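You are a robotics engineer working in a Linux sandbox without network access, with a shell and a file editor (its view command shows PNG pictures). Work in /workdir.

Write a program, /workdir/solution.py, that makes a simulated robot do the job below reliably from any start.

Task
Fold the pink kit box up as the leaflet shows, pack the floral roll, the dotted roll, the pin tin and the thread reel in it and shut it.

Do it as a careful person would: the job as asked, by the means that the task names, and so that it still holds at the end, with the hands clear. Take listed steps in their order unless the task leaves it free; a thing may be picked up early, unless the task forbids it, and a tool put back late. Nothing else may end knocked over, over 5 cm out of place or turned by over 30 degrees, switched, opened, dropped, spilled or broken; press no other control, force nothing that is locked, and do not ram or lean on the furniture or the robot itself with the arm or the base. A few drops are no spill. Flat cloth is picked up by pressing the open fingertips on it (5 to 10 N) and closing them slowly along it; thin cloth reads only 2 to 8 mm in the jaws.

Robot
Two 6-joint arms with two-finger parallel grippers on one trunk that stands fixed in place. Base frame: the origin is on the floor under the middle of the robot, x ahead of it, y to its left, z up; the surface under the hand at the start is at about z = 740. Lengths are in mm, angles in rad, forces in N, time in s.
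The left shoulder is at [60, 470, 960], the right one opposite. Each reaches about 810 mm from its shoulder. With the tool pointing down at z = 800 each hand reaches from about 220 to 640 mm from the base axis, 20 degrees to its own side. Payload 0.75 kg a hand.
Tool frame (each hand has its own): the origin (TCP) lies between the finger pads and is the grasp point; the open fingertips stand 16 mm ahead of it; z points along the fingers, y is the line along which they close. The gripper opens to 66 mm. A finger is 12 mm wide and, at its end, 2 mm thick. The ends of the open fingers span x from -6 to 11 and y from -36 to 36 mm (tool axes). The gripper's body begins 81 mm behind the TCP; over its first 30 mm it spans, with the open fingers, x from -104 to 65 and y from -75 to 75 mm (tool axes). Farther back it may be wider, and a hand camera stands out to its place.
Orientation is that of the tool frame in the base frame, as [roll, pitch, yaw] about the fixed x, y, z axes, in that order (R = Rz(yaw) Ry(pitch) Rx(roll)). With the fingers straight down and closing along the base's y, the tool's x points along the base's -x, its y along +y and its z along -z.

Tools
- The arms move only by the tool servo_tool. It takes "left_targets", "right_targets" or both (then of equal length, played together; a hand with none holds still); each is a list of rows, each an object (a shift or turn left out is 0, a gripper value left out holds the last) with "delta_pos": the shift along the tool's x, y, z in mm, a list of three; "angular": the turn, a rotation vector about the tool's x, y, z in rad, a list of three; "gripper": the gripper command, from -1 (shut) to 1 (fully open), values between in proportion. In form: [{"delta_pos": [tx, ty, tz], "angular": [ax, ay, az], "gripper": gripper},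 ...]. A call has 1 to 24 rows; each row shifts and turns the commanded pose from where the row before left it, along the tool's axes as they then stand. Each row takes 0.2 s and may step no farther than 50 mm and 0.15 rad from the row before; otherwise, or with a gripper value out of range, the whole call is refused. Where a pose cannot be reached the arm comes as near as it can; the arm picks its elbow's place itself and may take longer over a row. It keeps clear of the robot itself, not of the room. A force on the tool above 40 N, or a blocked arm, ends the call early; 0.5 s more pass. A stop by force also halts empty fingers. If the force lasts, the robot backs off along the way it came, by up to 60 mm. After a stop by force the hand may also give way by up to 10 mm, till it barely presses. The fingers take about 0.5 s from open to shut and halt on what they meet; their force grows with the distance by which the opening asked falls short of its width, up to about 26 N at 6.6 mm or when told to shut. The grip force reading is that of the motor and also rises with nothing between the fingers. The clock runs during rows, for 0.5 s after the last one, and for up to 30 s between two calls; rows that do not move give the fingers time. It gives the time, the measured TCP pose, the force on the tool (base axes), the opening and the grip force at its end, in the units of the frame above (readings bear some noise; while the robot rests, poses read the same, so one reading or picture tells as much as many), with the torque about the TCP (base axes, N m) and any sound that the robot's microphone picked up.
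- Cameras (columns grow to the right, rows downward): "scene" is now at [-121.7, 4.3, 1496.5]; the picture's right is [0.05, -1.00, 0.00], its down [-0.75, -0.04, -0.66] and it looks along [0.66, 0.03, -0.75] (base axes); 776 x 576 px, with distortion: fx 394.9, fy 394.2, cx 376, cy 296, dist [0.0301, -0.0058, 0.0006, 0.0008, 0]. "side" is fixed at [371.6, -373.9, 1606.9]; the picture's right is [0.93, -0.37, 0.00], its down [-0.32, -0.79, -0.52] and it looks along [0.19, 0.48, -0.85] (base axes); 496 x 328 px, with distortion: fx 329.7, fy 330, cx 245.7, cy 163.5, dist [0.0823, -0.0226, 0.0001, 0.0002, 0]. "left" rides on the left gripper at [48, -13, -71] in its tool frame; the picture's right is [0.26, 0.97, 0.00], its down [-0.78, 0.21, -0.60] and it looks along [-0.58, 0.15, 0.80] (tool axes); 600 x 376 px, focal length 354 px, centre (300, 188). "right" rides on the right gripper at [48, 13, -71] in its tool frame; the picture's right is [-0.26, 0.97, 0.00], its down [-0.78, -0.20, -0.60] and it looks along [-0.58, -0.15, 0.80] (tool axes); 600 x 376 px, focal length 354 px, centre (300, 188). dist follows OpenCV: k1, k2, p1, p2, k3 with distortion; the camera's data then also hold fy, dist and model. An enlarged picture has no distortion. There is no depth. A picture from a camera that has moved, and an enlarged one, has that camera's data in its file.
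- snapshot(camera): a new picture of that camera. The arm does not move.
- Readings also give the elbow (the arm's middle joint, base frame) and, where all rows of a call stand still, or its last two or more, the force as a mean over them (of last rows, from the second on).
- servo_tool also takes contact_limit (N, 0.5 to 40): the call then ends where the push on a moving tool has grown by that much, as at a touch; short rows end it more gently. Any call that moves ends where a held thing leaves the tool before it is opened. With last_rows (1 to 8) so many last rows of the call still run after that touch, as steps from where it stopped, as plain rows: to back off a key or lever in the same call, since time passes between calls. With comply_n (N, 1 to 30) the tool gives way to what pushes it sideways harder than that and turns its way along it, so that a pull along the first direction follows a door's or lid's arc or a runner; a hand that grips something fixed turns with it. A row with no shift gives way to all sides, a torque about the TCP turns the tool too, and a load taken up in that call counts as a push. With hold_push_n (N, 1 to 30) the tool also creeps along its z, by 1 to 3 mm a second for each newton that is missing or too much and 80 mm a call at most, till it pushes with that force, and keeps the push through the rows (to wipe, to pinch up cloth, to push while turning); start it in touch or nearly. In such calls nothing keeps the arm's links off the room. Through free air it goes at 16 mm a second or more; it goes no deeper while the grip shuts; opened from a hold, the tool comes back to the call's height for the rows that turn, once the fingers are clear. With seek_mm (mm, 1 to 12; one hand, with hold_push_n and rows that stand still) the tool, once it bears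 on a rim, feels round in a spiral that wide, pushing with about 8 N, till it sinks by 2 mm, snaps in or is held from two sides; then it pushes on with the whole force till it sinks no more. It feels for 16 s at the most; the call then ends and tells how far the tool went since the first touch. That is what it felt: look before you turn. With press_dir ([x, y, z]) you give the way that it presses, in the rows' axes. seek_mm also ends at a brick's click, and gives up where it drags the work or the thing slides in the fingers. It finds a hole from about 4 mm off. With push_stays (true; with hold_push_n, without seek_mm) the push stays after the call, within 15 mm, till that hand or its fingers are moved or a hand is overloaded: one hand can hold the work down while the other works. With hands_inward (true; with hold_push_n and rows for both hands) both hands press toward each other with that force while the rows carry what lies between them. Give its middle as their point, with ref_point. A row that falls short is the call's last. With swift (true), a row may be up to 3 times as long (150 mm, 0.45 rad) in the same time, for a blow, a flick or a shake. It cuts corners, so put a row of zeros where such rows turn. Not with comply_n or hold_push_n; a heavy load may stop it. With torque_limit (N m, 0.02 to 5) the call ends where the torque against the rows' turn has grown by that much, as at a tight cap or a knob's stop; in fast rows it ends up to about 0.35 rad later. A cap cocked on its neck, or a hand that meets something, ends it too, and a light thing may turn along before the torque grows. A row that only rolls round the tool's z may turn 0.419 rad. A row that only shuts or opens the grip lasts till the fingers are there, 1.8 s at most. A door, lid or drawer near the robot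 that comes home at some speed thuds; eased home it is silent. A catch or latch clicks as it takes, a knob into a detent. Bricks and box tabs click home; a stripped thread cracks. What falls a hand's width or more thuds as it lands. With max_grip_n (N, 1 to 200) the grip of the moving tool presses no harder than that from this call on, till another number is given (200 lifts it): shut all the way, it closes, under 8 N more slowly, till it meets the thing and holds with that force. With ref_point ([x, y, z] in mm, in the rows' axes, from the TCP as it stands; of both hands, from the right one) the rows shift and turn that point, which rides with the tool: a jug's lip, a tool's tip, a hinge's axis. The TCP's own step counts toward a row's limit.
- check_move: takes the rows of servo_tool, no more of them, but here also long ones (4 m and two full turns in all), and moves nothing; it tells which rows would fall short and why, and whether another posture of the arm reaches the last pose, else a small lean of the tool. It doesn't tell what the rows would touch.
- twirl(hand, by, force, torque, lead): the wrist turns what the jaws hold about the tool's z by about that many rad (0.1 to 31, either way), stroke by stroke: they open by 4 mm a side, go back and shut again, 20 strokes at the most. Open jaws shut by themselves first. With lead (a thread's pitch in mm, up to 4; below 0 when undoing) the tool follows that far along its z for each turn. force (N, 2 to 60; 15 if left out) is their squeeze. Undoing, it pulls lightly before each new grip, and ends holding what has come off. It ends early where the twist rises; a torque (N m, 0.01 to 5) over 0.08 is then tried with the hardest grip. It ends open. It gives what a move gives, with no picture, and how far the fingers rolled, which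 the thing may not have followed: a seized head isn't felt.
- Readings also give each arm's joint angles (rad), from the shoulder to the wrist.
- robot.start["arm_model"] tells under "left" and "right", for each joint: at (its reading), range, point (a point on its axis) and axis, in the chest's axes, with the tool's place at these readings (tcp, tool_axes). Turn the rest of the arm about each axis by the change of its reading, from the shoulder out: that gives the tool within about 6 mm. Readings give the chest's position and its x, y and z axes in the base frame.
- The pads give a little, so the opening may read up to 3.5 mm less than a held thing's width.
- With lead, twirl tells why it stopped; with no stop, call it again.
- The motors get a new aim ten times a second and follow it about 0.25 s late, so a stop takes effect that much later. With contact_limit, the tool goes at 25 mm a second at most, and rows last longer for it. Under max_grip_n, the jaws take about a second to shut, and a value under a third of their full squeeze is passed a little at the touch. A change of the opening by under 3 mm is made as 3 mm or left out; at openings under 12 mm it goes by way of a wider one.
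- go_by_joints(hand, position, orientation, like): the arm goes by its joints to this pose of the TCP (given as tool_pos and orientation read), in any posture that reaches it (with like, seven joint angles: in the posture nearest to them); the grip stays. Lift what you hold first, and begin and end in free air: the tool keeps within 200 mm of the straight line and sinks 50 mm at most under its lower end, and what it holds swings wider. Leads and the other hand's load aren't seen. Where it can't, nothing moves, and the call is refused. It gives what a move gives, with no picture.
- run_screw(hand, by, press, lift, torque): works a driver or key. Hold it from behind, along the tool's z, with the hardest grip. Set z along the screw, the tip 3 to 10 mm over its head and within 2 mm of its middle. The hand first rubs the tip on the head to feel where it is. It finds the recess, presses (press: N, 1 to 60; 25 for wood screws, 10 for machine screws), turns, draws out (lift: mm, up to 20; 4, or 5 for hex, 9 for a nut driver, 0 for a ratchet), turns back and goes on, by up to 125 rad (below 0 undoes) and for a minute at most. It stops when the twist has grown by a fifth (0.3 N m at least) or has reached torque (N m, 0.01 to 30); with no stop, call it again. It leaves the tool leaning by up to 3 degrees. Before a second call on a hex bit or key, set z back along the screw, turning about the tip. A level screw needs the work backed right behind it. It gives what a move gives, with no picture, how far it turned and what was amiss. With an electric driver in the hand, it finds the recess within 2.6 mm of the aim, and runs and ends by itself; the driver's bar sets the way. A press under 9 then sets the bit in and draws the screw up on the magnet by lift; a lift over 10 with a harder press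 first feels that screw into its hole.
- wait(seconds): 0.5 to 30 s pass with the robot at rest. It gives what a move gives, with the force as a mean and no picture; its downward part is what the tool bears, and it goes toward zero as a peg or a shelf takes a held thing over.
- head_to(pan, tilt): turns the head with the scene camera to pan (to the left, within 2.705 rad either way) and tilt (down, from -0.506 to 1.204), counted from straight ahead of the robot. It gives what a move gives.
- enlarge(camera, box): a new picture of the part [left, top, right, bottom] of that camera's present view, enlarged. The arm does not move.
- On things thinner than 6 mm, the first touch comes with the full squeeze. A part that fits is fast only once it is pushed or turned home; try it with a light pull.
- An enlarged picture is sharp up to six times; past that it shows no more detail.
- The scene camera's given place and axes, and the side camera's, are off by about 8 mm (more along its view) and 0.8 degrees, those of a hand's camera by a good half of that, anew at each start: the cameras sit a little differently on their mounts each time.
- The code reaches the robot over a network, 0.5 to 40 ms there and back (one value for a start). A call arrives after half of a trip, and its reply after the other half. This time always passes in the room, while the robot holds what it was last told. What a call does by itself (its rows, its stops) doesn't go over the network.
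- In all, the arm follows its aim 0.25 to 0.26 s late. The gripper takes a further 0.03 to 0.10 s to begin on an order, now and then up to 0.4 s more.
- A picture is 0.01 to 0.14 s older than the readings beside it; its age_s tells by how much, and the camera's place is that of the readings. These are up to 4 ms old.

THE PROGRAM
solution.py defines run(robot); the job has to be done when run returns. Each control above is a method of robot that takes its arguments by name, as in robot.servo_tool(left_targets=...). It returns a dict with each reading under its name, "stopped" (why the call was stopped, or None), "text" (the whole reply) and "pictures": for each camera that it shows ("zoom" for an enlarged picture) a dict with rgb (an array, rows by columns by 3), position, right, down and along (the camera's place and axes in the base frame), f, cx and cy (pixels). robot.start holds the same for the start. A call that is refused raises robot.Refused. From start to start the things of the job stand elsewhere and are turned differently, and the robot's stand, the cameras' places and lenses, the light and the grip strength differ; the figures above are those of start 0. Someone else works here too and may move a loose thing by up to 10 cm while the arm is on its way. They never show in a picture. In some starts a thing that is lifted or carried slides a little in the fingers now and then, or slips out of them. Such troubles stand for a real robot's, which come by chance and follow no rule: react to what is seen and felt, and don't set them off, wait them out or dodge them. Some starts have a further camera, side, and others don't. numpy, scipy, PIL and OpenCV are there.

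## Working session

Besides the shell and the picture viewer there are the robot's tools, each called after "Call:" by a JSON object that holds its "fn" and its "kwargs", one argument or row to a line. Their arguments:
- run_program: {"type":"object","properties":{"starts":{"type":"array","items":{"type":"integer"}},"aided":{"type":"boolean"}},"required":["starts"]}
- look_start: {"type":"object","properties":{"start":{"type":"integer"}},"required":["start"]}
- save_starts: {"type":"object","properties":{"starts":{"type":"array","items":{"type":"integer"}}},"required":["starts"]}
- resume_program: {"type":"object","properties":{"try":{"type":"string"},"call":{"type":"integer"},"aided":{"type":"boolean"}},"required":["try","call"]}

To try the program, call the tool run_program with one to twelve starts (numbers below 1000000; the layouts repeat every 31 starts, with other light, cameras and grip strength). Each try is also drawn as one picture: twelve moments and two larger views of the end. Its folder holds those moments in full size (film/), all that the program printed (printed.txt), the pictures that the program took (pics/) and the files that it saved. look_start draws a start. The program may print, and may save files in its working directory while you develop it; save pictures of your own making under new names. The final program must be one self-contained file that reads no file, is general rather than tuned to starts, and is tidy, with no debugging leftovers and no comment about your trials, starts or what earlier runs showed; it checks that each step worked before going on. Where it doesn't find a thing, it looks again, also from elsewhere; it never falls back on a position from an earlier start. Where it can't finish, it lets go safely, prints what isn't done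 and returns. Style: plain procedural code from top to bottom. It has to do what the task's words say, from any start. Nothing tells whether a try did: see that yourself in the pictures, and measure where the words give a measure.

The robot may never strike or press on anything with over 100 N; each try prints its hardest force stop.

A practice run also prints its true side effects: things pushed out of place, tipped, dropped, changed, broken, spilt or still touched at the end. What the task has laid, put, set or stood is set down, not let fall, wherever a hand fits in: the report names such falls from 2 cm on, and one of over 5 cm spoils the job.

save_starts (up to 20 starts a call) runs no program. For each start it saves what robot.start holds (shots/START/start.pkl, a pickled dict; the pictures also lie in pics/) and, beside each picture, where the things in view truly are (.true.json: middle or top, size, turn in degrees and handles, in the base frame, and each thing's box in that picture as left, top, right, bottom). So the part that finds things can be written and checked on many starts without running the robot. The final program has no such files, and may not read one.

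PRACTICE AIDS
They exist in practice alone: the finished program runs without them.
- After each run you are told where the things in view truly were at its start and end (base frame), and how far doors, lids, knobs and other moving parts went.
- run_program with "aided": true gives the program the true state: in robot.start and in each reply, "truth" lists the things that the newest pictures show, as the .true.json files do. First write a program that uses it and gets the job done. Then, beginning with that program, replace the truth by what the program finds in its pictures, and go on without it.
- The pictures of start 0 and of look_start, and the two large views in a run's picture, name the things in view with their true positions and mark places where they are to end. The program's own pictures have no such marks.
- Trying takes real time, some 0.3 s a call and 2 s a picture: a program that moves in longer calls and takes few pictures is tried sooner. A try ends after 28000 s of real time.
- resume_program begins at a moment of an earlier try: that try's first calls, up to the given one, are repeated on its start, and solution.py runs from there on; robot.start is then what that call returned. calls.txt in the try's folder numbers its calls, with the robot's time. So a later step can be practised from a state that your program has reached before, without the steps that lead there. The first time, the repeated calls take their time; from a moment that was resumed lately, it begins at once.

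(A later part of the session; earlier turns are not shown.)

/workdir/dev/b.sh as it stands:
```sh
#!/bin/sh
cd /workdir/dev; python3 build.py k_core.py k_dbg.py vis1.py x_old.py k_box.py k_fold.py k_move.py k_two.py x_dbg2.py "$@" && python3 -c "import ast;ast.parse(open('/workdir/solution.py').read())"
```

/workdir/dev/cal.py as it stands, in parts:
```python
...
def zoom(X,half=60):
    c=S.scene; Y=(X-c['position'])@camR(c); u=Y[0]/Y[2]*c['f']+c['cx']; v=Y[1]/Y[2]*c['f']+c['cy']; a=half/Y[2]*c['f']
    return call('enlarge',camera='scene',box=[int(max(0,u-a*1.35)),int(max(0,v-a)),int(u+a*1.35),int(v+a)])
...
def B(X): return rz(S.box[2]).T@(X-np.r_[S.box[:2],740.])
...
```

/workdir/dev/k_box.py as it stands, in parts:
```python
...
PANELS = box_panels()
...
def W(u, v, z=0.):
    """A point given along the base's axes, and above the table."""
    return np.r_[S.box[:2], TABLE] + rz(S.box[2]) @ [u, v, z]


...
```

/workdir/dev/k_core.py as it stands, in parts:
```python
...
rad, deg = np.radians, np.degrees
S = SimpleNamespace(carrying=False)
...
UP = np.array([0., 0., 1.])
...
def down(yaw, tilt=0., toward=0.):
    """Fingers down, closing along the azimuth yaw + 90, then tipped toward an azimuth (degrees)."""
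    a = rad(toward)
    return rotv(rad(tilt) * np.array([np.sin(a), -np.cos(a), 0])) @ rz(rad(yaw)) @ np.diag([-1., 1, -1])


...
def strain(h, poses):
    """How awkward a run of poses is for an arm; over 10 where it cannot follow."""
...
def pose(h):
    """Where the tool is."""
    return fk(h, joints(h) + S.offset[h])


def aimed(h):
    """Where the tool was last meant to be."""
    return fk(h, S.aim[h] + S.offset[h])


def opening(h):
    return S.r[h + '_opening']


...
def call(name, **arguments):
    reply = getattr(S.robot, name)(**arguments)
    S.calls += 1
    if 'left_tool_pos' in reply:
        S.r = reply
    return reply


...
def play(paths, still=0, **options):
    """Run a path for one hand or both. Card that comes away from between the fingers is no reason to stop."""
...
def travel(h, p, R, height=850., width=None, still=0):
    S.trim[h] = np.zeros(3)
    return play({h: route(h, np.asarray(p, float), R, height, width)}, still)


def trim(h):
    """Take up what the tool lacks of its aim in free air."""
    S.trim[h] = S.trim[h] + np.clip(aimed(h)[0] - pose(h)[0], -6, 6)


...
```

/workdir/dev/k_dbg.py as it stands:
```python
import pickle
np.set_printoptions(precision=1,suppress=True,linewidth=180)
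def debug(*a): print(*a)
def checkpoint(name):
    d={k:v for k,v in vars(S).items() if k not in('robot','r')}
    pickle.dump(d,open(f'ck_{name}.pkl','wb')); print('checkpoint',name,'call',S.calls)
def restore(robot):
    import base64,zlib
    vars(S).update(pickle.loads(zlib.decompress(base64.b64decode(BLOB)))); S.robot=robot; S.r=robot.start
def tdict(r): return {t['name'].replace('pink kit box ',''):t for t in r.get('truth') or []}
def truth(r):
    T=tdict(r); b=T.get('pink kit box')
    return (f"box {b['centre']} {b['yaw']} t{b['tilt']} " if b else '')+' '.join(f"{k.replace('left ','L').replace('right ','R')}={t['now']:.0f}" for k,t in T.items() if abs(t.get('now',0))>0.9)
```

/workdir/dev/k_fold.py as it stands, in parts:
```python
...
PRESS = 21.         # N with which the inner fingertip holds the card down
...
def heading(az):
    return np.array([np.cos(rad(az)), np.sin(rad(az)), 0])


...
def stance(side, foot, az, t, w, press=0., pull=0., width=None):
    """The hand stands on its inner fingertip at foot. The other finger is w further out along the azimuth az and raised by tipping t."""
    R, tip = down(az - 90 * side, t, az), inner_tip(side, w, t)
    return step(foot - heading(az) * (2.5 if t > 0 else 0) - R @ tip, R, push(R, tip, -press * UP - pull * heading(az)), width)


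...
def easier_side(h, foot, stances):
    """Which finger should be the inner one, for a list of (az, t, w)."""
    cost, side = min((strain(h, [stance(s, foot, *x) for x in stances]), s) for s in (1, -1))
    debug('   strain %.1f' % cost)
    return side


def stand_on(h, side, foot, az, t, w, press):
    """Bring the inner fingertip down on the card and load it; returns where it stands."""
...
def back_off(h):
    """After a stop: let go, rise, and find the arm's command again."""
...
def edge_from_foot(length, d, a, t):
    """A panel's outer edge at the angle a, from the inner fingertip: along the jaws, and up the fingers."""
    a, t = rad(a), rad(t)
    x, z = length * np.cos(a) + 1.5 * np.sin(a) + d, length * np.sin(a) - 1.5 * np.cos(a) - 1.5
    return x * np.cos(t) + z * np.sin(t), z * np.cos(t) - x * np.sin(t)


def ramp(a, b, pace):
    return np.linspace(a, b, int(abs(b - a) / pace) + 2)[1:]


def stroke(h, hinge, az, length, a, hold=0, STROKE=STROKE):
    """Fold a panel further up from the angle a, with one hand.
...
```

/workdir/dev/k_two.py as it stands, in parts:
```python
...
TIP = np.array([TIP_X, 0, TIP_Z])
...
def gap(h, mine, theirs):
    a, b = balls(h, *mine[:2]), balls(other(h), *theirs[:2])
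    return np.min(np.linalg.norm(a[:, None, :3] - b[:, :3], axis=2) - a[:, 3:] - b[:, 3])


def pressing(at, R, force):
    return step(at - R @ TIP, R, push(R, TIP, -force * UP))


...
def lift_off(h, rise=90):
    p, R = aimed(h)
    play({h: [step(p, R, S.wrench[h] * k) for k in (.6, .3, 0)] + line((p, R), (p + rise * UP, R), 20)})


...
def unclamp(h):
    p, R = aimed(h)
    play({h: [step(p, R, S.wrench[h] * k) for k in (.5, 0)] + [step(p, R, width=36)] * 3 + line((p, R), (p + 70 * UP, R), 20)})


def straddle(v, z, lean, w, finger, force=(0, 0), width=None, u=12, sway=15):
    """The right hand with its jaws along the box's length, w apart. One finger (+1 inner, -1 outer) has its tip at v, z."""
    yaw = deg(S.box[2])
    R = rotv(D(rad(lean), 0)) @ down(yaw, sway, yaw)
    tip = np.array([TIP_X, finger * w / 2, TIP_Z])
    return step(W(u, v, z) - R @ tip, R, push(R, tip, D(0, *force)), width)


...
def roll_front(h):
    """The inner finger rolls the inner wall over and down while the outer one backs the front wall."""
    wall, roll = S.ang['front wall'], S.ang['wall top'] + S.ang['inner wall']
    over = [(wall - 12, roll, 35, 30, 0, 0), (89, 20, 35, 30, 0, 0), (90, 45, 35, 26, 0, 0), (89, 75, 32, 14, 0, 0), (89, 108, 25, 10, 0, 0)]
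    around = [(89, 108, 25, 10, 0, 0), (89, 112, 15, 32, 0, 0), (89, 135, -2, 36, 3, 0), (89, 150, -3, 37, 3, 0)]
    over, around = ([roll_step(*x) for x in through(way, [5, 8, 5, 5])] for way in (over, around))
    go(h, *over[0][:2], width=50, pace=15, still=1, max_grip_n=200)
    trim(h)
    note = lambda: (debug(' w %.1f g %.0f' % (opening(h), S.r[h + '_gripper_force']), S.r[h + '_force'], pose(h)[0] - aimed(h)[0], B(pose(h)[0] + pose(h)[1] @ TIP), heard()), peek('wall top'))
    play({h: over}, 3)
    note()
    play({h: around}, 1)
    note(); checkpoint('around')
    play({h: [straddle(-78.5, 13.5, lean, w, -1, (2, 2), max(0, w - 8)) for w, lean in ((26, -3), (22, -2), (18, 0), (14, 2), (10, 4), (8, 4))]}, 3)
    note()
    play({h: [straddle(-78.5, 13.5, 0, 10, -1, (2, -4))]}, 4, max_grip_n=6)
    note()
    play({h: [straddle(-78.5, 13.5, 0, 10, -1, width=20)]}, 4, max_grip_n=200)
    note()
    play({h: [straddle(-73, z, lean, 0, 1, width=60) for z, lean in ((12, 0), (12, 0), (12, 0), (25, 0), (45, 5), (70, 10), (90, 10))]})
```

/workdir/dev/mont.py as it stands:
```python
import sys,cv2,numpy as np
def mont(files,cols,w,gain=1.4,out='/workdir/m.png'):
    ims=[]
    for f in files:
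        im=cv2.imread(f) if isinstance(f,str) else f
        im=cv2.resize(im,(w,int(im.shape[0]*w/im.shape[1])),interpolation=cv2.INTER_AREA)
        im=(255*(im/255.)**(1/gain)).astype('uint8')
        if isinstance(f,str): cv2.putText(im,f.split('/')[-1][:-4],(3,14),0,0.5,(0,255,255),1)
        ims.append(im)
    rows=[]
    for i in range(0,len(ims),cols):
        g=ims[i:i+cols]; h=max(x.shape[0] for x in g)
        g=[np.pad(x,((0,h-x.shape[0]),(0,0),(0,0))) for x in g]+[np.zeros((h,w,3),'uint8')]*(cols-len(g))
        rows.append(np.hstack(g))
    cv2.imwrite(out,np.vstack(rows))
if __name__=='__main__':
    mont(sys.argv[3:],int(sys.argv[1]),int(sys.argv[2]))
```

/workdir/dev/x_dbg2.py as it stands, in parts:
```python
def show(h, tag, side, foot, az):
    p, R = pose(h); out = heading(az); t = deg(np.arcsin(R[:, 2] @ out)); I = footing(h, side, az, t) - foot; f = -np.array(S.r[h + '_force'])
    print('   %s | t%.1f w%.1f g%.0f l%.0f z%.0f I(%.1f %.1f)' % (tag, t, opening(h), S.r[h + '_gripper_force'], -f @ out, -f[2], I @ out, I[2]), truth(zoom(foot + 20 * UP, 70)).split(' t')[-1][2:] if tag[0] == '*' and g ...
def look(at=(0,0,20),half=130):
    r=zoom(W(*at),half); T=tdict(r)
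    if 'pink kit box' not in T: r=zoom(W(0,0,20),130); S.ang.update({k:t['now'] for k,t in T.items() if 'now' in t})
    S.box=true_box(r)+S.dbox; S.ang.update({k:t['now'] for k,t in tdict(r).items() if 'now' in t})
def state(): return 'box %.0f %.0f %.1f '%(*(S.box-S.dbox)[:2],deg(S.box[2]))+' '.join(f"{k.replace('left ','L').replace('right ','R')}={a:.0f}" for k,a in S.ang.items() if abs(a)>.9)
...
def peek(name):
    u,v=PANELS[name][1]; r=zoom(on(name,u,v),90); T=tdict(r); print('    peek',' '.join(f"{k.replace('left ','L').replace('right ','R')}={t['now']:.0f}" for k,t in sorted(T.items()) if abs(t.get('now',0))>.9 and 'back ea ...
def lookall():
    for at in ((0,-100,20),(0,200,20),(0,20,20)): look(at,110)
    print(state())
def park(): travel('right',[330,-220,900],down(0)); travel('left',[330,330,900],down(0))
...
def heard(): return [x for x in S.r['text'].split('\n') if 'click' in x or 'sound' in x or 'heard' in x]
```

```bash
cd /workdir/dev; python3 - <<'E'
s=open('k_two.py').read()
i=s.index("    play({h: [straddle(-78.5, 13.5, lean, w, -1, (2, 2)")
s=s[:i]+'''    close_roll(h)


def close_roll(h):
    note = lambda: (debug(' w %.1f g %.0f' % (opening(h), S.r[h + '_gripper_force']), S.r[h + '_force'], pose(h)[0] - aimed(h)[0], B(pose(h)[0] + pose(h)[1] @ TIP), heard()), peek('wall top'))
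    play({h: [straddle(-78.5, 10, lean, 26, -1, (2, -3)) for lean in (-5, -7)]}, 2)
    play({h: [straddle(-78.5, 10, -7, w, -1, (2, 0), w - 8) for w in (22, 18, 15, 8)]}, 2)
    note()
    play({h: [straddle(-78.5, 10, 0, 10, -1, (2, -4))]}, 4, max_grip_n=6)
    play({h: [straddle(-78.5, 10, 0, 10, -1, width=24)]}, 3, max_grip_n=200)
    note()
    play({h: [straddle(-73, z, lean, 0, 1, width=50) for z, lean in ((12, 0), (12, 0), (25, 0), (45, 5), (70, 10))]})
    note()
'''
open('k_two.py','w').write(s)
E
cat > e28.py <<'E'
def run(robot):
    restore(robot); h='right'
    close_roll(h); checkpoint('closed')
    yaw=deg(S.box[2]); R=down(yaw+90,10,yaw+90); at=W(-10,-70.5,48)
    print(strain(h,[pressing(at,R,0)]), gap(h,pressing(at,R,0),aimed('left')))
    travel(h,*pressing(at+10*UP,R,0)[:2],height=820,width=0,still=1); trim(h)
    for f in (0,8,16,24,30,36):
        try: play({h:[pressing(at,R,f)]},2)
        except Stopped: break
        debug(f,S.r[h + '_force'], B(pose(h)[0] + pose(h)[1] @ TIP), heard()); peek('wall top')
    lift_off(h); peek('wall top')
    travel('right',[330,-220,900],down(0)); unclamp('left'); park(); lookall(); checkpoint('rolled')
E
./b.sh e28.py ck_around.pkl
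```

```text
(no output)
```

Call:
{"fn": "resume_program", "kwargs": {
  "try": "runs/043_start23",
  "call": 215,
  "aided": true
}}

```text
start 23: the program crashed; ended at 505 s after 22 calls; force stops 1, the hardest at 43 N; side effects: kit box right side is still touched; picture: runs/045_start23/film.png
truly, at the start (base frame, mm): pink kit box middle [433.0, 218.0, 741.0], turned -5.0 degrees; floral roll middle [382.0, -68.0, 754.0], turned -16.0 degrees; pink kit box inside top [433.0, 220.0, 743.0], turned -5.0 degrees; dotted roll middle [484.0, -190.0, 754.0], turned 75.0 degrees; pin tin middle [279.0, -169.0, 750.0], turned -100.0 degrees; thread reel middle [299.0, -107.0, 757.0], turned 174.0 degrees; pink kit box left front ear middle [301.0, 127.0, 741.0], turned to -0.0 degrees (shut 90.0, open 0.0); pink kit box inner wall middle [421.0, 68.0, 741.0], turned to 0.0 degrees (shut 90.0, open 0.0); pink kit box left side middle [309.0, 228.0, 741.0], turned to 0.0 degrees (shut 90.0, open 0.0); pink kit box wall top middle [423.0, 94.0, 741.0], turned to -0.0 degrees (shut 90.0, open 0.0); pink kit box front wall middle [425.0, 119.0, 741.0], turned to -0.0 degrees (shut 90.0, open 0.0); pink kit box left back ear middle [317.0, 327.0, 741.0], turned to 0.0 degrees (shut 90.0, open 0.0); pink kit box right front ear middle [548.0, 107.0, 741.0], turned to -0.0 degrees (shut 90.0, open 0.0); pink kit box back wall middle [440.0, 317.0, 741.0], turned to -0.0 degrees (shut 90.0, open 0.0)
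truly, at the end (base frame, mm): pink kit box middle [384.0, 66.0, 741.0], turned 1.0 degrees; floral roll middle [560.0, -202.0, 754.0], turned 0.0 degrees; pink kit box inside top [384.0, 68.0, 743.0], turned 1.0 degrees; dotted roll middle [472.0, -190.0, 754.0], turned 76.0 degrees; pin tin middle [279.0, -169.0, 750.0], turned -100.0 degrees; thread reel middle [326.0, -254.0, 757.0], turned 173.0 degrees; pink kit box wall top middle [385.0, -8.0, 787.0], turned to 81.0 degrees (shut 90.0, open 0.0); pink kit box right side middle [485.0, 67.0, 764.0], turned to 91.7 degrees (shut 90.0, open 0.0); pink kit box inner wall middle [385.0, -4.0, 765.0], turned to 98.0 degrees (shut 90.0, open 0.0); pink kit box front wall middle [385.0, -11.0, 764.0], turned to 89.4 degrees (shut 90.0, open 0.0); pink kit box right back ear middle [458.0, 138.0, 763.0], turned to 95.2 degrees (shut 90.0, open 0.0); pink kit box back wall middle [382.0, 165.0, 742.0], turned to 0.0 degrees (shut 90.0, open 0.0); pink kit box left side middle [282.0, 64.0, 764.0], turned to 89.1 degrees (shut 90.0, open 0.0); pink kit box left back ear middle [306.0, 137.0, 764.0], turned to 93.0 degrees (shut 90.0, open 0.0); pink kit box right lid wing middle [495.0, 264.0, 742.0], turned to 0.0 degrees (shut 90.0, open 0.0); pink kit box lid middle [381.0, 259.0, 742.0], turned to -0.0 degrees (shut 90.0, open 0.0)
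truly, parts that move: pink kit box left front ear turns from 90 (shut) to 0 (open) degrees: -0 at the start, -0 to -0 on the way, -0 at the end; pink kit box inner wall turns from 90 (shut) to 0 (open) degrees: 0 at the start, 0 to 110.4 on the way, 98 at the end; pink kit box left side turns from 90 (shut) to 0 (open) degrees: 0 at the start, 0 to 90.2 on the way, 89.1 at the end; pink kit box wall top turns from 90 (shut) to 0 (open) degrees: -0 at the start, -0 to 97.8 on the way, 81 at the end; pink kit box front wall turns from 90 (shut) to 0 (open) degrees: -0 at the start, -0 to 90.5 on the way, 89.4 at the end; pink kit box left back ear turns from 90 (shut) to 0 (open) degrees: 0 at the start, 0 to 93.1 on the way, 93 at the end; pink kit box right front ear turns from 90 (shut) to 0 (open) degrees: -0 at the start, -0 to -0 on the way, -0 at the end; pink kit box back wall turns from 90 (shut) to 0 (open) degrees: -0 at the start, -0 to -0 on the way, 0 at the end
 w 9.1 g 33 [-1.9, -3.5, 5.9] [1.5 2.1 4.9] [ 13.5 -72.5  14.4] []
    peek front wall=90 inner wall=110 Lside=90 Rside=92 wall top=70 [383.0, 66.0, 741.0]
 w 24.1 g 0 [0.4, 1.7, 0.1] [-0.4  2.6 -2.9] [ 11.5 -70.9   7.1] []
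    peek front wall=90 inner wall=99 Lside=89 Rside=92 wall top=80 [384.0, 66.0, 741.0]
 w 50.2 g 0 [4.4, 6.8, -1.0] [ 3.1 -0.3 -0.1] [ 15.1 -73.5  69.9] []
    peek front wall=90 inner wall=99 Lside=89 Rside=92 wall top=80 [384.0, 66.0, 741.0]
checkpoint closed call 223
0.7314593059108307 65.18065869870088
0 [-1.6, -1.5, 3.7] [-10.5 -70.9  49.6] []
    peek front wall=90 inner wall=99 Lside=89 Rside=92 wall top=80 [384.0, 66.0, 741.0]
8 [-2.3, -1.7, 13.0] [-10.4 -71.   49.6] []
    peek front wall=90 inner wall=99 Lside=89 Rside=92 wall top=80 [384.0, 66.0, 741.0]
16 [0.6, 0.1, 21.7] [-10.2 -70.9  49.6] []
    peek front wall=90 inner wall=99 Lside=89 Rside=92 wall top=80 [384.0, 66.0, 741.0]
24 [-3.1, -2.7, 27.6] [-10.2 -71.1  49.6] []
    peek front wall=90 inner wall=98 Lside=89 Rside=92 wall top=80 [384.0, 66.0, 741.0]
30 [-3.7, -6.0, 32.5] [-10.2 -71.2  49.6] []
    peek front wall=90 inner wall=98 Lside=89 Rside=92 wall top=81 [384.0, 66.0, 741.0]
36 [0.9, 4.0, 36.9] [-10.1 -71.3  49.6] []
    peek front wall=89 inner wall=98 Lside=89 Rside=92 wall top=81 [384.0, 66.0, 741.0]
STOP stopped in row 5 (left hand): the force on the tool passed its limit at 43 N (the readings are from after the stop); the commanded pose is now the measured one
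Traceback (most recent call last):
  File "solution.py", line 890, in run
    lift_off(h); peek('wall top')
    ~~~~~~~~^^^
  File "solution.py", line 692, in lift_off
    play({h: [step(p, R, S.wrench[h] * k) for k in (.6, .3, 0)] + line((p, R), (p + rise * UP, R), 20)})
    ~~~~^^^^^^^^^^^^^^^^^^^^^^^^^^^^^^^^^^^^^^^^^^^^^^^^^^^^^^^^^^^^^^^^^^^^^^^^^^^^^^^^^^^^^^^^^^^^^^^^
  File "solution.py", line 234, in play
    raise Stopped(why)
<run_path>.Stopped: stopped in row 5 (left hand): the force on the tool passed its limit at 43 N (the readings are from after the stop); the commanded pose is now the measured one
```

```bash
cd /workdir; ls runs/045_start23; tail -25 runs/045_start23/calls.txt | cut -c1-250; grep -il click runs/04*/*.txt
```

```text
calls.txt
ck_closed.pkl
film
film.png
pics
printed.txt
solution.py
213 484.2 s go_by_joints
214 485.3 s servo_tool
215 485.4 s enlarge
216 486.7 s servo_tool
217 488.4 s servo_tool
218 488.4 s enlarge
219 490.0 s servo_tool
220 491.3 s servo_tool
221 491.3 s enlarge
222 492.8 s servo_tool
223 492.9 s enlarge
224 496.8 s servo_tool
225 497.9 s servo_tool
226 497.9 s enlarge
227 499.1 s servo_tool
228 499.1 s enlarge
229 500.2 s servo_tool
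230 500.2 s enlarge
231 501.4 s servo_tool
232 501.4 s enlarge
233 502.5 s servo_tool
234 502.5 s enlarge
235 503.6 s servo_tool
236 503.6 s enlarge
237 505.1 s servo_tool
```

```bash
cd /workdir/dev; cp ../runs/045_start23/ck_closed.pkl .; python3 - <<'E'
s=open('k_core.py').read()
s=s.replace("""    S.calls += 1
""","""    S.calls += 1
    listen(reply)
""")
open('k_core.py','w').write(s)
s=open('k_dbg.py').read()
s+='''def listen(r):
    x=[k for k in r if 'sound' in k or 'heard' in k]
    l=[x for x in r['text'].split('\\n') if re.search('click|sound|heard|thud|microphone',x)]
    if x or l: print('  SOUND',[(k,r[k]) for k in x],l)
'''
open('k_dbg.py','w').write(s)
E
cat > e28.py <<'E'
def run(robot):
    restore(robot); h='right'
    close_roll(h)
    print(S.r['text']); print(list(S.r))
    travel('right',[330,-220,900],down(0)); unclamp('left'); park(); lookall(); checkpoint('rolled')
    r=zoom(W(0,-70,25),120); r=zoom(W(56,-70,25),45)
    call('snapshot',camera='side')
    R=down(deg(S.box[2])+90,25,deg(S.box[2])-90)
    travel('left',W(40,0,110),R,width=66); call('snapshot',camera='left')
E
./b.sh e28.py ck_around.pkl
```

```text
(no output)
```

Call:
{"fn": "resume_program", "kwargs": {
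  "try": "runs/043_start23",
  "call": 215,
  "aided": true
}}

```text
start 23: the program ran to its end; ended at 506 s after 20 calls; force stops 0; side effects: none; picture: runs/046_start23/film.png
truly, at the start (base frame, mm): pink kit box middle [433.0, 218.0, 741.0], turned -5.0 degrees; floral roll middle [382.0, -68.0, 754.0], turned -16.0 degrees; pink kit box inside top [433.0, 220.0, 743.0], turned -5.0 degrees; dotted roll middle [484.0, -190.0, 754.0], turned 75.0 degrees; pin tin middle [279.0, -169.0, 750.0], turned -100.0 degrees; thread reel middle [299.0, -107.0, 757.0], turned 174.0 degrees; pink kit box left front ear middle [301.0, 127.0, 741.0], turned to -0.0 degrees (shut 90.0, open 0.0); pink kit box inner wall middle [421.0, 68.0, 741.0], turned to 0.0 degrees (shut 90.0, open 0.0); pink kit box left side middle [309.0, 228.0, 741.0], turned to 0.0 degrees (shut 90.0, open 0.0); pink kit box wall top middle [423.0, 94.0, 741.0], turned to -0.0 degrees (shut 90.0, open 0.0); pink kit box front wall middle [425.0, 119.0, 741.0], turned to -0.0 degrees (shut 90.0, open 0.0); pink kit box left back ear middle [317.0, 327.0, 741.0], turned to 0.0 degrees (shut 90.0, open 0.0); pink kit box right front ear middle [548.0, 107.0, 741.0], turned to -0.0 degrees (shut 90.0, open 0.0); pink kit box back wall middle [440.0, 317.0, 741.0], turned to -0.0 degrees (shut 90.0, open 0.0)
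truly, at the end (base frame, mm): pink kit box middle [384.0, 66.0, 742.0], turned 1.0 degrees; floral roll middle [560.0, -202.0, 754.0], turned 0.0 degrees; pink kit box inside top [384.0, 68.0, 743.0], turned 1.0 degrees; dotted roll middle [472.0, -190.0, 754.0], turned 76.0 degrees; pin tin middle [279.0, -169.0, 750.0], turned -100.0 degrees; thread reel middle [326.0, -254.0, 757.0], turned 173.0 degrees; pink kit box wall top middle [385.0, -8.0, 787.0], turned to 80.0 degrees (shut 90.0, open 0.0); pink kit box right side middle [484.0, 68.0, 764.0], turned to 91.7 degrees (shut 90.0, open 0.0); pink kit box inner wall middle [385.0, -4.0, 766.0], turned to 98.9 degrees (shut 90.0, open 0.0); pink kit box right back ear middle [458.0, 138.0, 763.0], turned to 95.2 degrees (shut 90.0, open 0.0); pink kit box front wall middle [385.0, -11.0, 764.0], turned to 89.5 degrees (shut 90.0, open 0.0); pink kit box back wall middle [382.0, 165.0, 742.0], turned to 0.0 degrees (shut 90.0, open 0.0); pink kit box left back ear middle [306.0, 136.0, 764.0], turned to 93.0 degrees (shut 90.0, open 0.0); pink kit box left side middle [282.0, 64.0, 764.0], turned to 89.1 degrees (shut 90.0, open 0.0); pink kit box lid middle [380.0, 259.0, 742.0], turned to -0.0 degrees (shut 90.0, open 0.0); pink kit box right lid wing middle [494.0, 264.0, 742.0], turned to 0.0 degrees (shut 90.0, open 0.0)
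truly, parts that move: pink kit box left front ear turns from 90 (shut) to 0 (open) degrees: -0 at the start, -0 to 89.6 on the way, 89.6 at the end; pink kit box inner wall turns from 90 (shut) to 0 (open) degrees: 0 at the start, 0 to 110.2 on the way, 98.9 at the end; pink kit box left side turns from 90 (shut) to 0 (open) degrees: 0 at the start, 0 to 90.2 on the way, 89.1 at the end; pink kit box wall top turns from 90 (shut) to 0 (open) degrees: -0 at the start, -0 to 97.8 on the way, 80 at the end; pink kit box front wall turns from 90 (shut) to 0 (open) degrees: -0 at the start, -0 to 90.5 on the way, 89.5 at the end; pink kit box left back ear turns from 90 (shut) to 0 (open) degrees: 0 at the start, 0 to 93.1 on the way, 93 at the end; pink kit box right front ear turns from 90 (shut) to 0 (open) degrees: -0 at the start, -0 to -0 on the way, -0 at the end; pink kit box back wall turns from 90 (shut) to 0 (open) degrees: -0 at the start, -0 to -0 on the way, 0 at the end
 w 9.1 g 33 [0.1, 0.0, 5.6] [1.5 2.1 4.8] [ 13.5 -72.5  14.4] []
    peek front wall=90 inner wall=110 Lside=90 Rside=92 wall top=70 [383.0, 66.0, 741.0]
  SOUND [('heard', 'click, click')] ['heard: click, click']
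 w 23.9 g 0 [2.2, 1.7, 0.2] [ 0.1  2.1 -2.7] [ 12.1 -71.4   7.3] []
    peek front wall=90 inner wall=99 Lside=89 Rside=92 wall top=80 [384.0, 66.0, 741.0]
 w 50.0 g 0 [4.5, 7.3, -2.4] [ 3.  -0.6 -0.1] [ 15.  -73.7  69.9] []
    peek front wall=90 inner wall=99 Lside=89 Rside=92 wall top=80 [384.0, 66.0, 741.0]
clock: 492.8
left_tool_pos: [485.1, 98.2, 776.3]
left_orientation: [3.131, -0.492, -1.485]
left_force: [-1.9, 6.3, 32.1]
left_ft_torque: [-0.17, 0.22, 0.01]
left_opening: 1.9
left_gripper_force: 32.6
left_joint angles: [0.585, 0.806, 0.0, 1.379, 0.597, 0.738, 1.833]
left_elbow: [274.9, 328.1, 1125.0]
right_tool_pos: [402.2, -8.1, 823.3]
right_orientation: [2.998, 0.299, -3.106]
right_force: [4.5, 7.3, -2.4]
right_ft_torque: [-0.1, 0.01, -0.07]
right_opening: 50.0
right_gripper_force: 0.1
right_joint angles: [0.986, 0.74, 0.0, 1.276, -0.208, 0.843, 1.045]
right_elbow: [195.9, -265.0, 1142.0]
right joints allow a turn about the tool's z of: [1.92, -4.014]
chest position: [-0.6, -0.2, 959.8]
chest axes: [[1.0, 0.0, 0.0005], [0.0, 1.0, 0.0], [-0.0005, 0.0, 1.0]]
head pan, tilt: [-0.251, 0.969]
['stopped', 'text', 'clock', 'left_tool_pos', 'left_orientation', 'left_force', 'left_ft_torque', 'left_opening', 'left_gripper_force', 'left_joint angles', 'left_elbow', 'right_tool_pos', 'right_orientation', 'right_force', 'right_ft_torque', 'right_opening', 'right_gripper_force', 'right_joint angles', 'right_elbow', "right joints allow a turn about the tool's z of", 'chest position', 'chest axes', 'head pan, tilt', 'truth', 'pictures']
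box 384 66 0.6 Lside=80 Lback ear=93 Lfront ear=90 front wall=90 wall top=80 inner wall=99 Rside=80 Rback ear=95
checkpoint rolled call 230
```

```bash
cd /workdir; cp runs/046_start23/ck_rolled.pkl dev/; ls runs/046_start23/pics/*.png | tail -8; python3 dev/mont.py 2 1400 $(ls runs/046_start23/pics/*.png | tail -5)
```

```text
runs/046_start23/pics/273_zoom.png
runs/046_start23/pics/278_zoom.png
runs/046_start23/pics/279_zoom.png
runs/046_start23/pics/280_zoom.png
runs/046_start23/pics/281_zoom.png
runs/046_start23/pics/282_zoom.png
runs/046_start23/pics/283_side.png
runs/046_start23/pics/285_left.png
```

View /workdir/m.png

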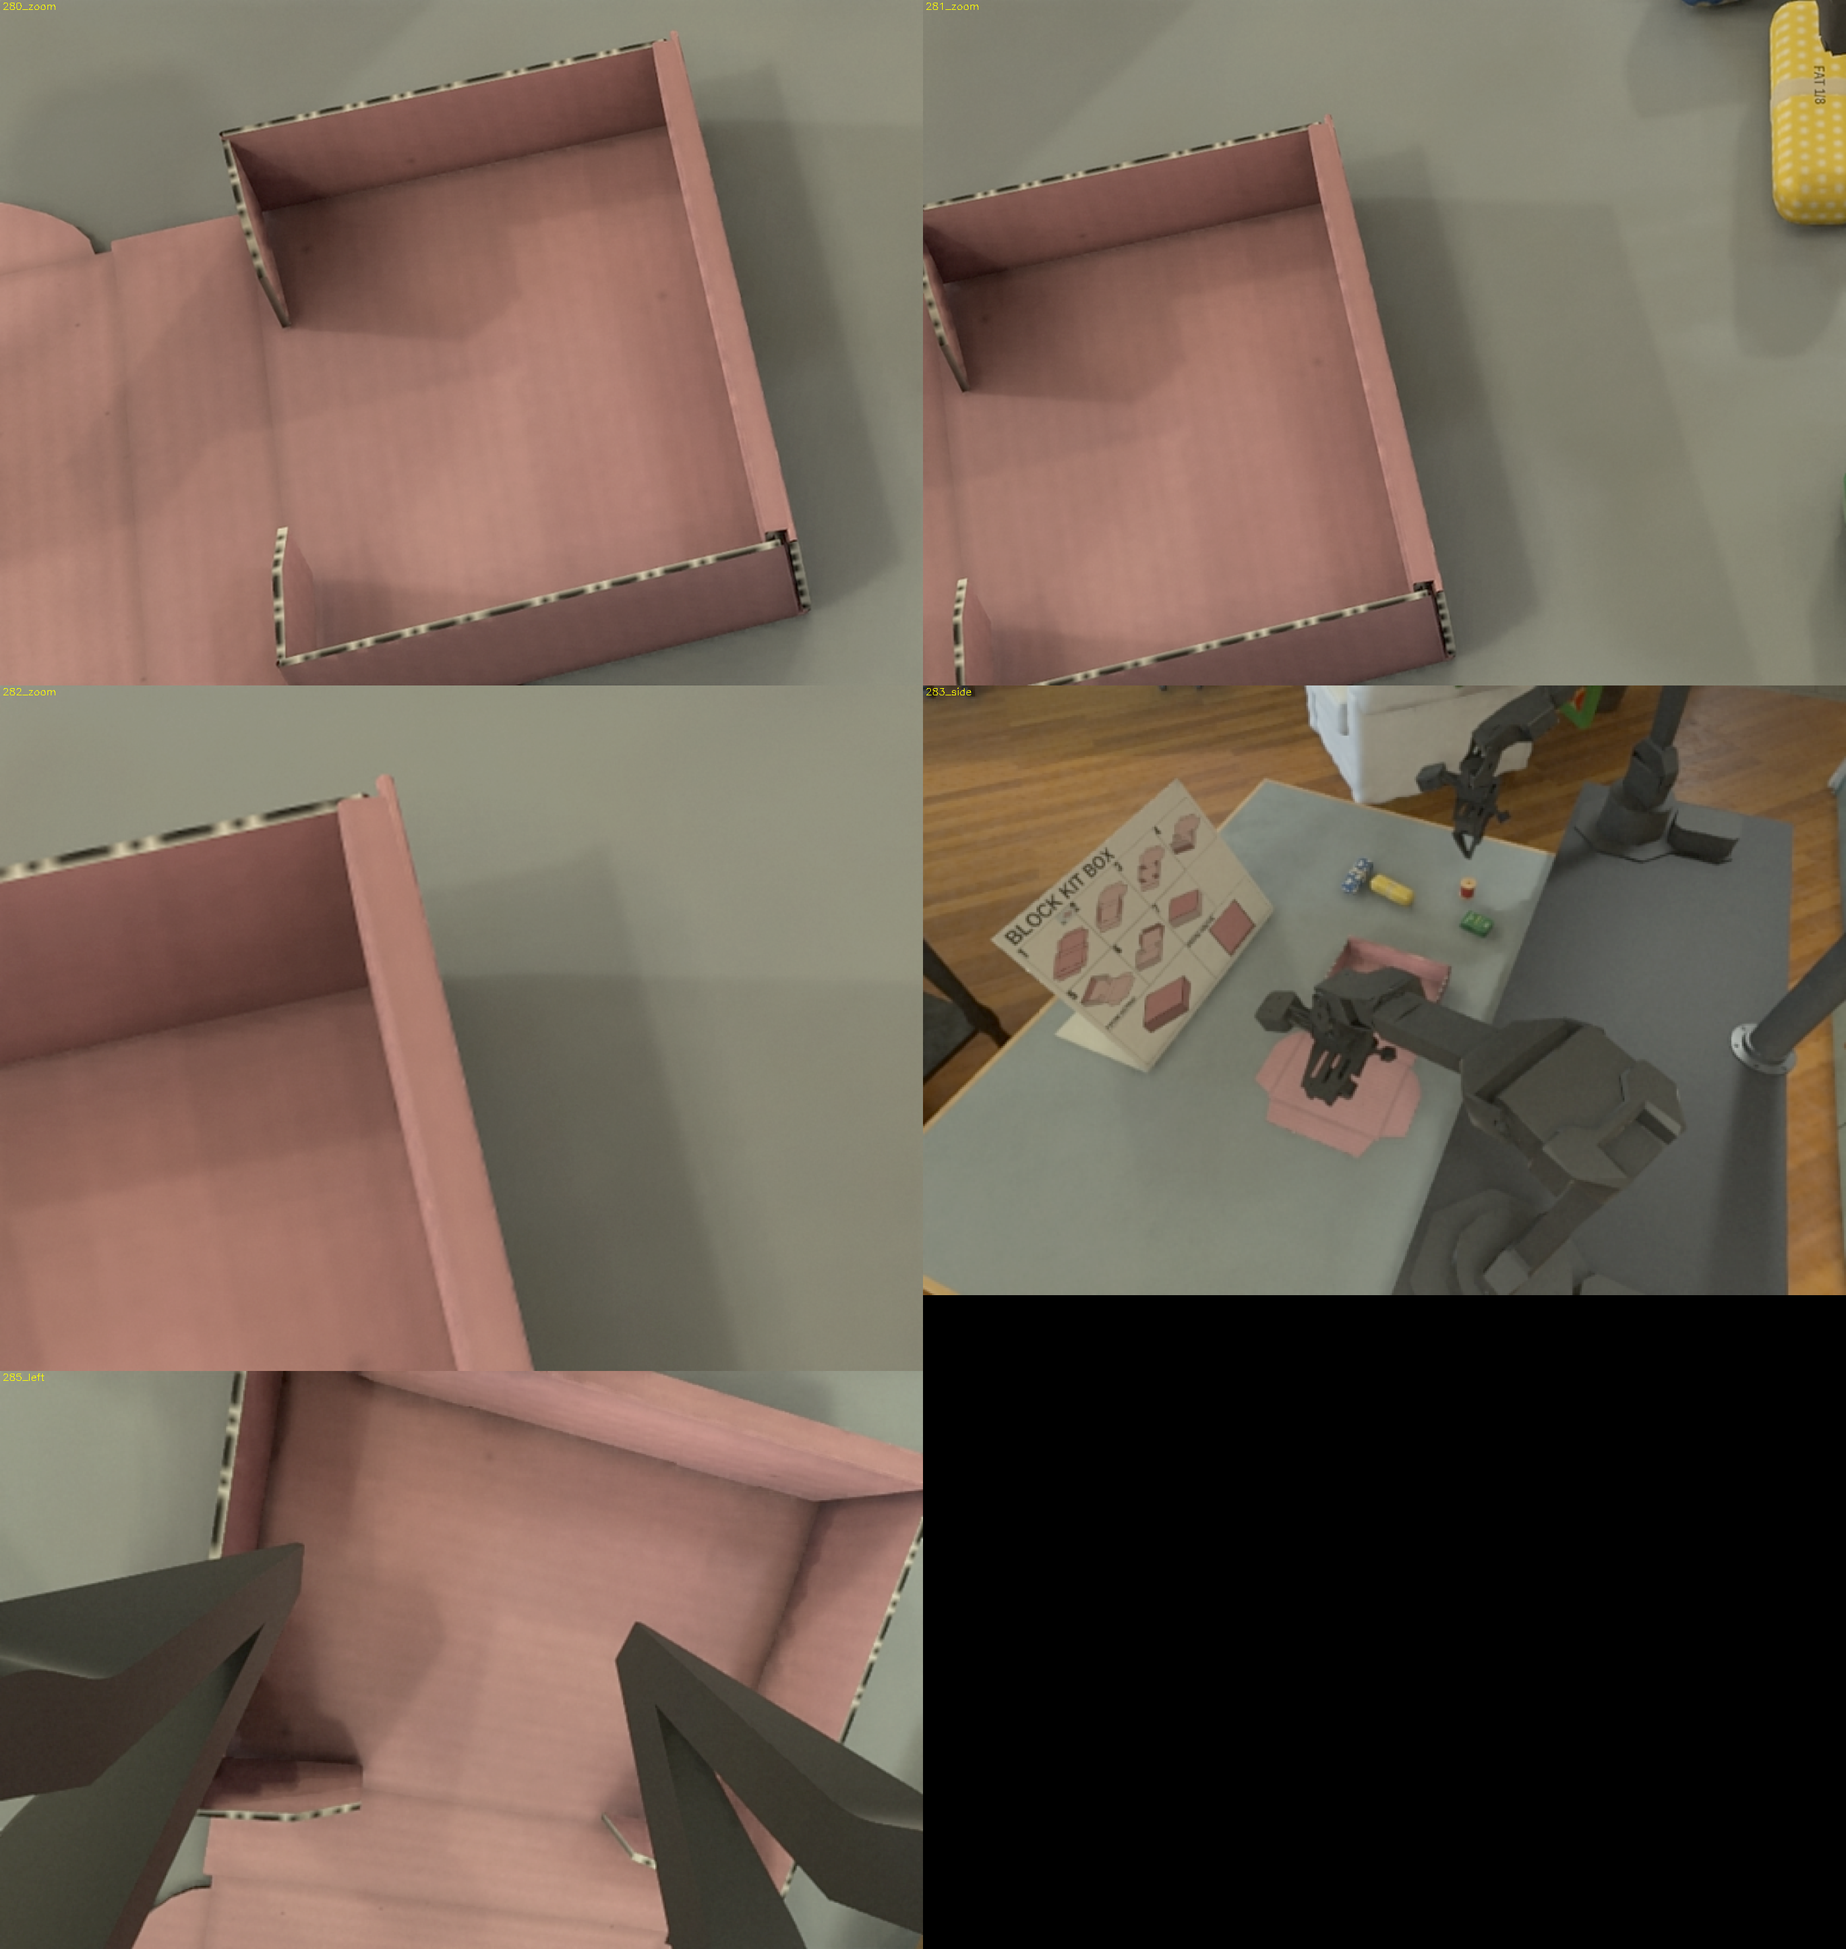

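```bash
cd /workdir/dev
cat >> k_fold.py <<'E'


def fold_over(h, hinge, az, length, a, goal, hold):
    """Fold a steep panel right over. The inner fingertip stands beyond its reach; the outer one leads it down."""
    d = min(length + 5, 61 - length * np.cos(rad(a)))
    def jaw_line(x):
        tip = d + 22 * np.cos(rad(max(x, 120))) + 1.5 * np.sin(rad(x)), 22 * np.sin(rad(max(x, 120))) - 1.5 * np.cos(rad(x)) - 2.5
        t = deg(np.arctan2(tip[1], tip[0])) * min(1, (x - a) / (120 - a))
        return t, max(edge_from_foot(length, d, x, t)[0] * (x < t + 90), np.hypot(*tip) * (x >= 120))
    way = [jaw_line(x) for x in ramp(a, goal, 6)]
    foot = hinge - heading(az) * d
    side = easier_side(h, foot, [(az, t, w) for t, w in [(0, 65)] + way[::3]])
    foot = stand_on(h, side, foot, az, 0, 65.5, PRESS)
    at = lambda t, w, width=None, press=PRESS: stance(side, foot, az, t, w, press, 0, width)
    play({h: [at(0, 65.5)] + [at(t, w, w - 2) for t, w in way]}, 2, max_grip_n=200)
    show(h, '*over', side, foot, az)
    call('wait', seconds=hold)
    show(h, '*held', side, foot, az)
    back = [at(t, w, w) for t, w in way[:np.argmax([t for t, _ in way]):-2]]
    t = 25
    path = back + [at(t, x, x) for x in ramp(back[-1][3], 65.5, 9)] + [at(t, 65.5, None, 8), at(t, 65.5, None, 0)]
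    S.trim[h] = np.zeros(3)
    play({h: path + [stance(side, foot + z * UP - heading(az) * x, az, t, 65.5) for x, z in ((0, 4), (2, 12), (4, 30), (4, 60))]})
E
cat > e29.py <<'E'
def run(robot):
    restore(robot); S.peek=1; h='left'
    S.ang.update({'left side':89,'right side':92})
    for name in ('left lid wing','right lid wing','lid flap'):
        _,H,n,_=PANELS[name]; L=36.8 if 'flap' in name else 37.7
        for k in range(7):
            a=S.ang.get(name,0)
            if a>93: break
            print(name,'from',a); args=(h,W(*H,3),deg(S.box[2]+np.arctan2(n[1],n[0])),L,a)
            try:
                if a<47: stroke(*args,hold=10 if a>36 else 0)
                else: fold_over(*args,168,10)
            except Stopped: back_off(h)
            look((H[0]*.6,H[1]*.9,20),120); print('  ->',state())
    park(); lookall(); checkpoint('wings')
E
./b.sh e29.py ck_rolled.pkl
```

```text
(no output)
```

Call:
{"fn": "resume_program", "kwargs": {
  "try": "runs/046_start23",
  "call": 230,
  "aided": true
}}

```text
start 23: the program ran to its end; ended at 675 s after 86 calls; force stops 0; side effects: none; picture: runs/047_start23/film.png
truly, at the start (base frame, mm): pink kit box middle [433.0, 218.0, 741.0], turned -5.0 degrees; floral roll middle [382.0, -68.0, 754.0], turned -16.0 degrees; pink kit box inside top [433.0, 220.0, 743.0], turned -5.0 degrees; dotted roll middle [484.0, -190.0, 754.0], turned 75.0 degrees; pin tin middle [279.0, -169.0, 750.0], turned -100.0 degrees; thread reel middle [299.0, -107.0, 757.0], turned 174.0 degrees; pink kit box left front ear middle [301.0, 127.0, 741.0], turned to -0.0 degrees (shut 90.0, open 0.0); pink kit box inner wall middle [421.0, 68.0, 741.0], turned to 0.0 degrees (shut 90.0, open 0.0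); pink kit box left side middle [309.0, 228.0, 741.0], turned to 0.0 degrees (shut 90.0, open 0.0); pink kit box wall top middle [423.0, 94.0, 741.0], turned to -0.0 degrees (shut 90.0, open 0.0); pink kit box front wall middle [425.0, 119.0, 741.0], turned to -0.0 degrees (shut 90.0, open 0.0); pink kit box left back ear middle [317.0, 327.0, 741.0], turned to 0.0 degrees (shut 90.0, open 0.0); pink kit box right front ear middle [548.0, 107.0, 741.0], turned to -0.0 degrees (shut 90.0, open 0.0); pink kit box back wall middle [440.0, 317.0, 741.0], turned to -0.0 degrees (shut 90.0, open 0.0)
truly, at the end (base frame, mm): pink kit box middle [376.0, 68.0, 742.0], turned 3.0 degrees; floral roll middle [560.0, -202.0, 754.0], turned 0.0 degrees; pink kit box inside top [376.0, 70.0, 743.0], turned 3.0 degrees; dotted roll middle [472.0, -190.0, 754.0], turned 76.0 degrees; pin tin middle [279.0, -169.0, 750.0], turned -100.0 degrees; thread reel middle [326.0, -254.0, 757.0], turned 173.0 degrees; pink kit box lid flap middle [363.0, 329.0, 759.0], turned to 101.3 degrees (shut 90.0, open 0.0); pink kit box left lid wing middle [273.0, 260.0, 758.0], turned to 102.6 degrees (shut 90.0, open 0.0); pink kit box lid middle [366.0, 261.0, 741.0], turned to 0.0 degrees (shut 90.0, open 0.0); pink kit box right lid wing middle [459.0, 269.0, 758.0], turned to 103.0 degrees (shut 90.0, open 0.0); pink kit box back wall middle [371.0, 167.0, 742.0], turned to -0.0 degrees (shut 90.0, open 0.0); pink kit box left back ear middle [296.0, 136.0, 764.0], turned to 93.0 degrees (shut 90.0, open 0.0); pink kit box wall top middle [379.0, -5.0, 787.0], turned to 80.1 degrees (shut 90.0, open 0.0); pink kit box left front ear middle [306.0, -8.0, 765.0], turned to 89.6 degrees (shut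 90.0, open 0.0); pink kit box front wall middle [379.0, -8.0, 764.0], turned to 89.5 degrees (shut 90.0, open 0.0); pink kit box inner wall middle [379.0, -1.0, 766.0], turned to 98.9 degrees (shut 90.0, open 0.0)
truly, parts that move: pink kit box left front ear turns from 90 (shut) to 0 (open) degrees: -0 at the start, -0 to 89.6 on the way, 89.6 at the end; pink kit box inner wall turns from 90 (shut) to 0 (open) degrees: 0 at the start, 0 to 110.2 on the way, 98.9 at the end; pink kit box left side turns from 90 (shut) to 0 (open) degrees: 0 at the start, 0 to 90.2 on the way, 89 at the end; pink kit box wall top turns from 90 (shut) to 0 (open) degrees: -0 at the start, -0 to 97.8 on the way, 80.1 at the end; pink kit box front wall turns from 90 (shut) to 0 (open) degrees: -0 at the start, -0 to 90.5 on the way, 89.5 at the end; pink kit box left back ear turns from 90 (shut) to 0 (open) degrees: 0 at the start, 0 to 93.1 on the way, 93 at the end; pink kit box right front ear turns from 90 (shut) to 0 (open) degrees: -0 at the start, -0 to -0 on the way, -0 at the end; pink kit box back wall turns from 90 (shut) to 0 (open) degrees: -0 at the start, -0 to -0 on the way, -0 at the end
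5.6 g0 l0 z27 I(4.3 -0.3) =80 front wall=90
  -> box 381 67 0.7 Lside=89 Lback ear=93 Lfront ear=90 front wall=90 wall top=80 inner wall=99 Llid wing=103 Rside=92 Rback ear=95
right lid wing from 0.0
   strain 1.2
   bite a=0 w=51.8 | t-3.0 w53.2 g6 l7 z23 I(2.0 -0.3) 
   squeeze | t-1.6 w48.6 g10 l7 z27 I(2.7 -0.5) 
   lift | t15.6 w47.3 g6 l10 z19 I(1.9 -0.6) 
   *stroke a=64 w=45.9 | t43.0 w39.7 g8 l9 z17 I(2.5 -0.3) =80 front wall=90
  -> box 379 66 1.7 Lside=89 Lback ear=93 Lfront ear=90 front wall=90 wall top=80 inner wall=99 Llid wing=103 Rside=92 Rback ear=95 Rlid wing=26
right lid wing from 26.2
   strain 1.1
   bite a=26 w=55.7 | t-2.5 w54.1 g6 l2 z29 I(-1.9 -0.2) 
   *stroke a=101 w=35.4 | t42.6 w27.9 g0 l2 z24 I(-2.3 -0.5) =80 front wall=90
  -> box 378 66 1.7 Lside=89 Lback ear=93 Lfront ear=90 front wall=90 wall top=80 inner wall=99 Llid wing=103 Rside=92 Rback ear=95 Rlid wing=56
right lid wing from 56.1
   strain 1.1
   *over | t11.0 w15.8 g0 l1 z22 I(0.5 -0.2) =80 front wall=90
   *held | t11.0 w15.8 g0 l-0 z23 I(0.5 -0.3) =80 front wall=90
  -> box 376 66 1.8 Lside=89 Lback ear=93 Lfront ear=90 front wall=90 wall top=80 inner wall=99 Llid wing=103 Rside=92 Rback ear=95 Rlid wing=103
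lid flap from 0.2
   strain 1.1
   bite a=0 w=50.9 | t-2.8 w47.3 g5 l7 z26 I(3.3 0.2) 
   squeeze | t-1.0 w46.9 g13 l10 z28 I(3.2 0.2) 
   lift | t16.5 w45.6 g12 l11 z28 I(3.1 -0.2) 
   *stroke a=59 w=42.4 | t44.0 w41.0 g8 l12 z29 I(3.1 -0.3) =80 front wall=90 inner wall=99
  -> box 376 66 2.3 Lside=89 Lback ear=93 Lfront ear=90 front wall=90 wall top=80 inner wall=99 Llid wing=103 Rside=92 Rback ear=95 Rlid wing=103 lid flap=27
lid flap from 27.1
   strain 1.1
   bite a=27 w=54.6 | t-1.4 w51.1 g1 l5 z28 I(3.3 0.3) 
   *stroke a=100 w=34.3 | t43.4 w26.6 g0 l6 z24 I(2.7 -0.3) =80 front wall=90 inner wall=99
  -> box 376 66 2.3 Lside=89 Lback ear=93 Lfront ear=90 front wall=90 wall top=80 inner wall=99 Llid wing=103 Rside=92 Rback ear=95 Rlid wing=103 lid flap=55
lid flap from 55.1
   strain 1.0
   *over | t11.4 w17.1 g0 l-0 z25 I(5.5 -0.5) =80 Rside=92 Lside=89
   *held | t11.4 w17.1 g0 l-0 z25 I(5.6 -0.5) =80 Rside=92 Lside=89
  -> box 376 68 2.3 Lside=89 Lback ear=93 Lfront ear=90 front wall=90 wall top=80 inner wall=99 Llid wing=103 Rside=92 Rback ear=95 Rlid wing=103 lid flap=101
box 376 68 2.3 Lside=89 Lback ear=93 Lfront ear=90 front wall=90 wall top=80 inner wall=99 Llid wing=103 Rside=92 Rback ear=95 Rlid wing=103 lid flap=101
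checkpoint wings call 316
```

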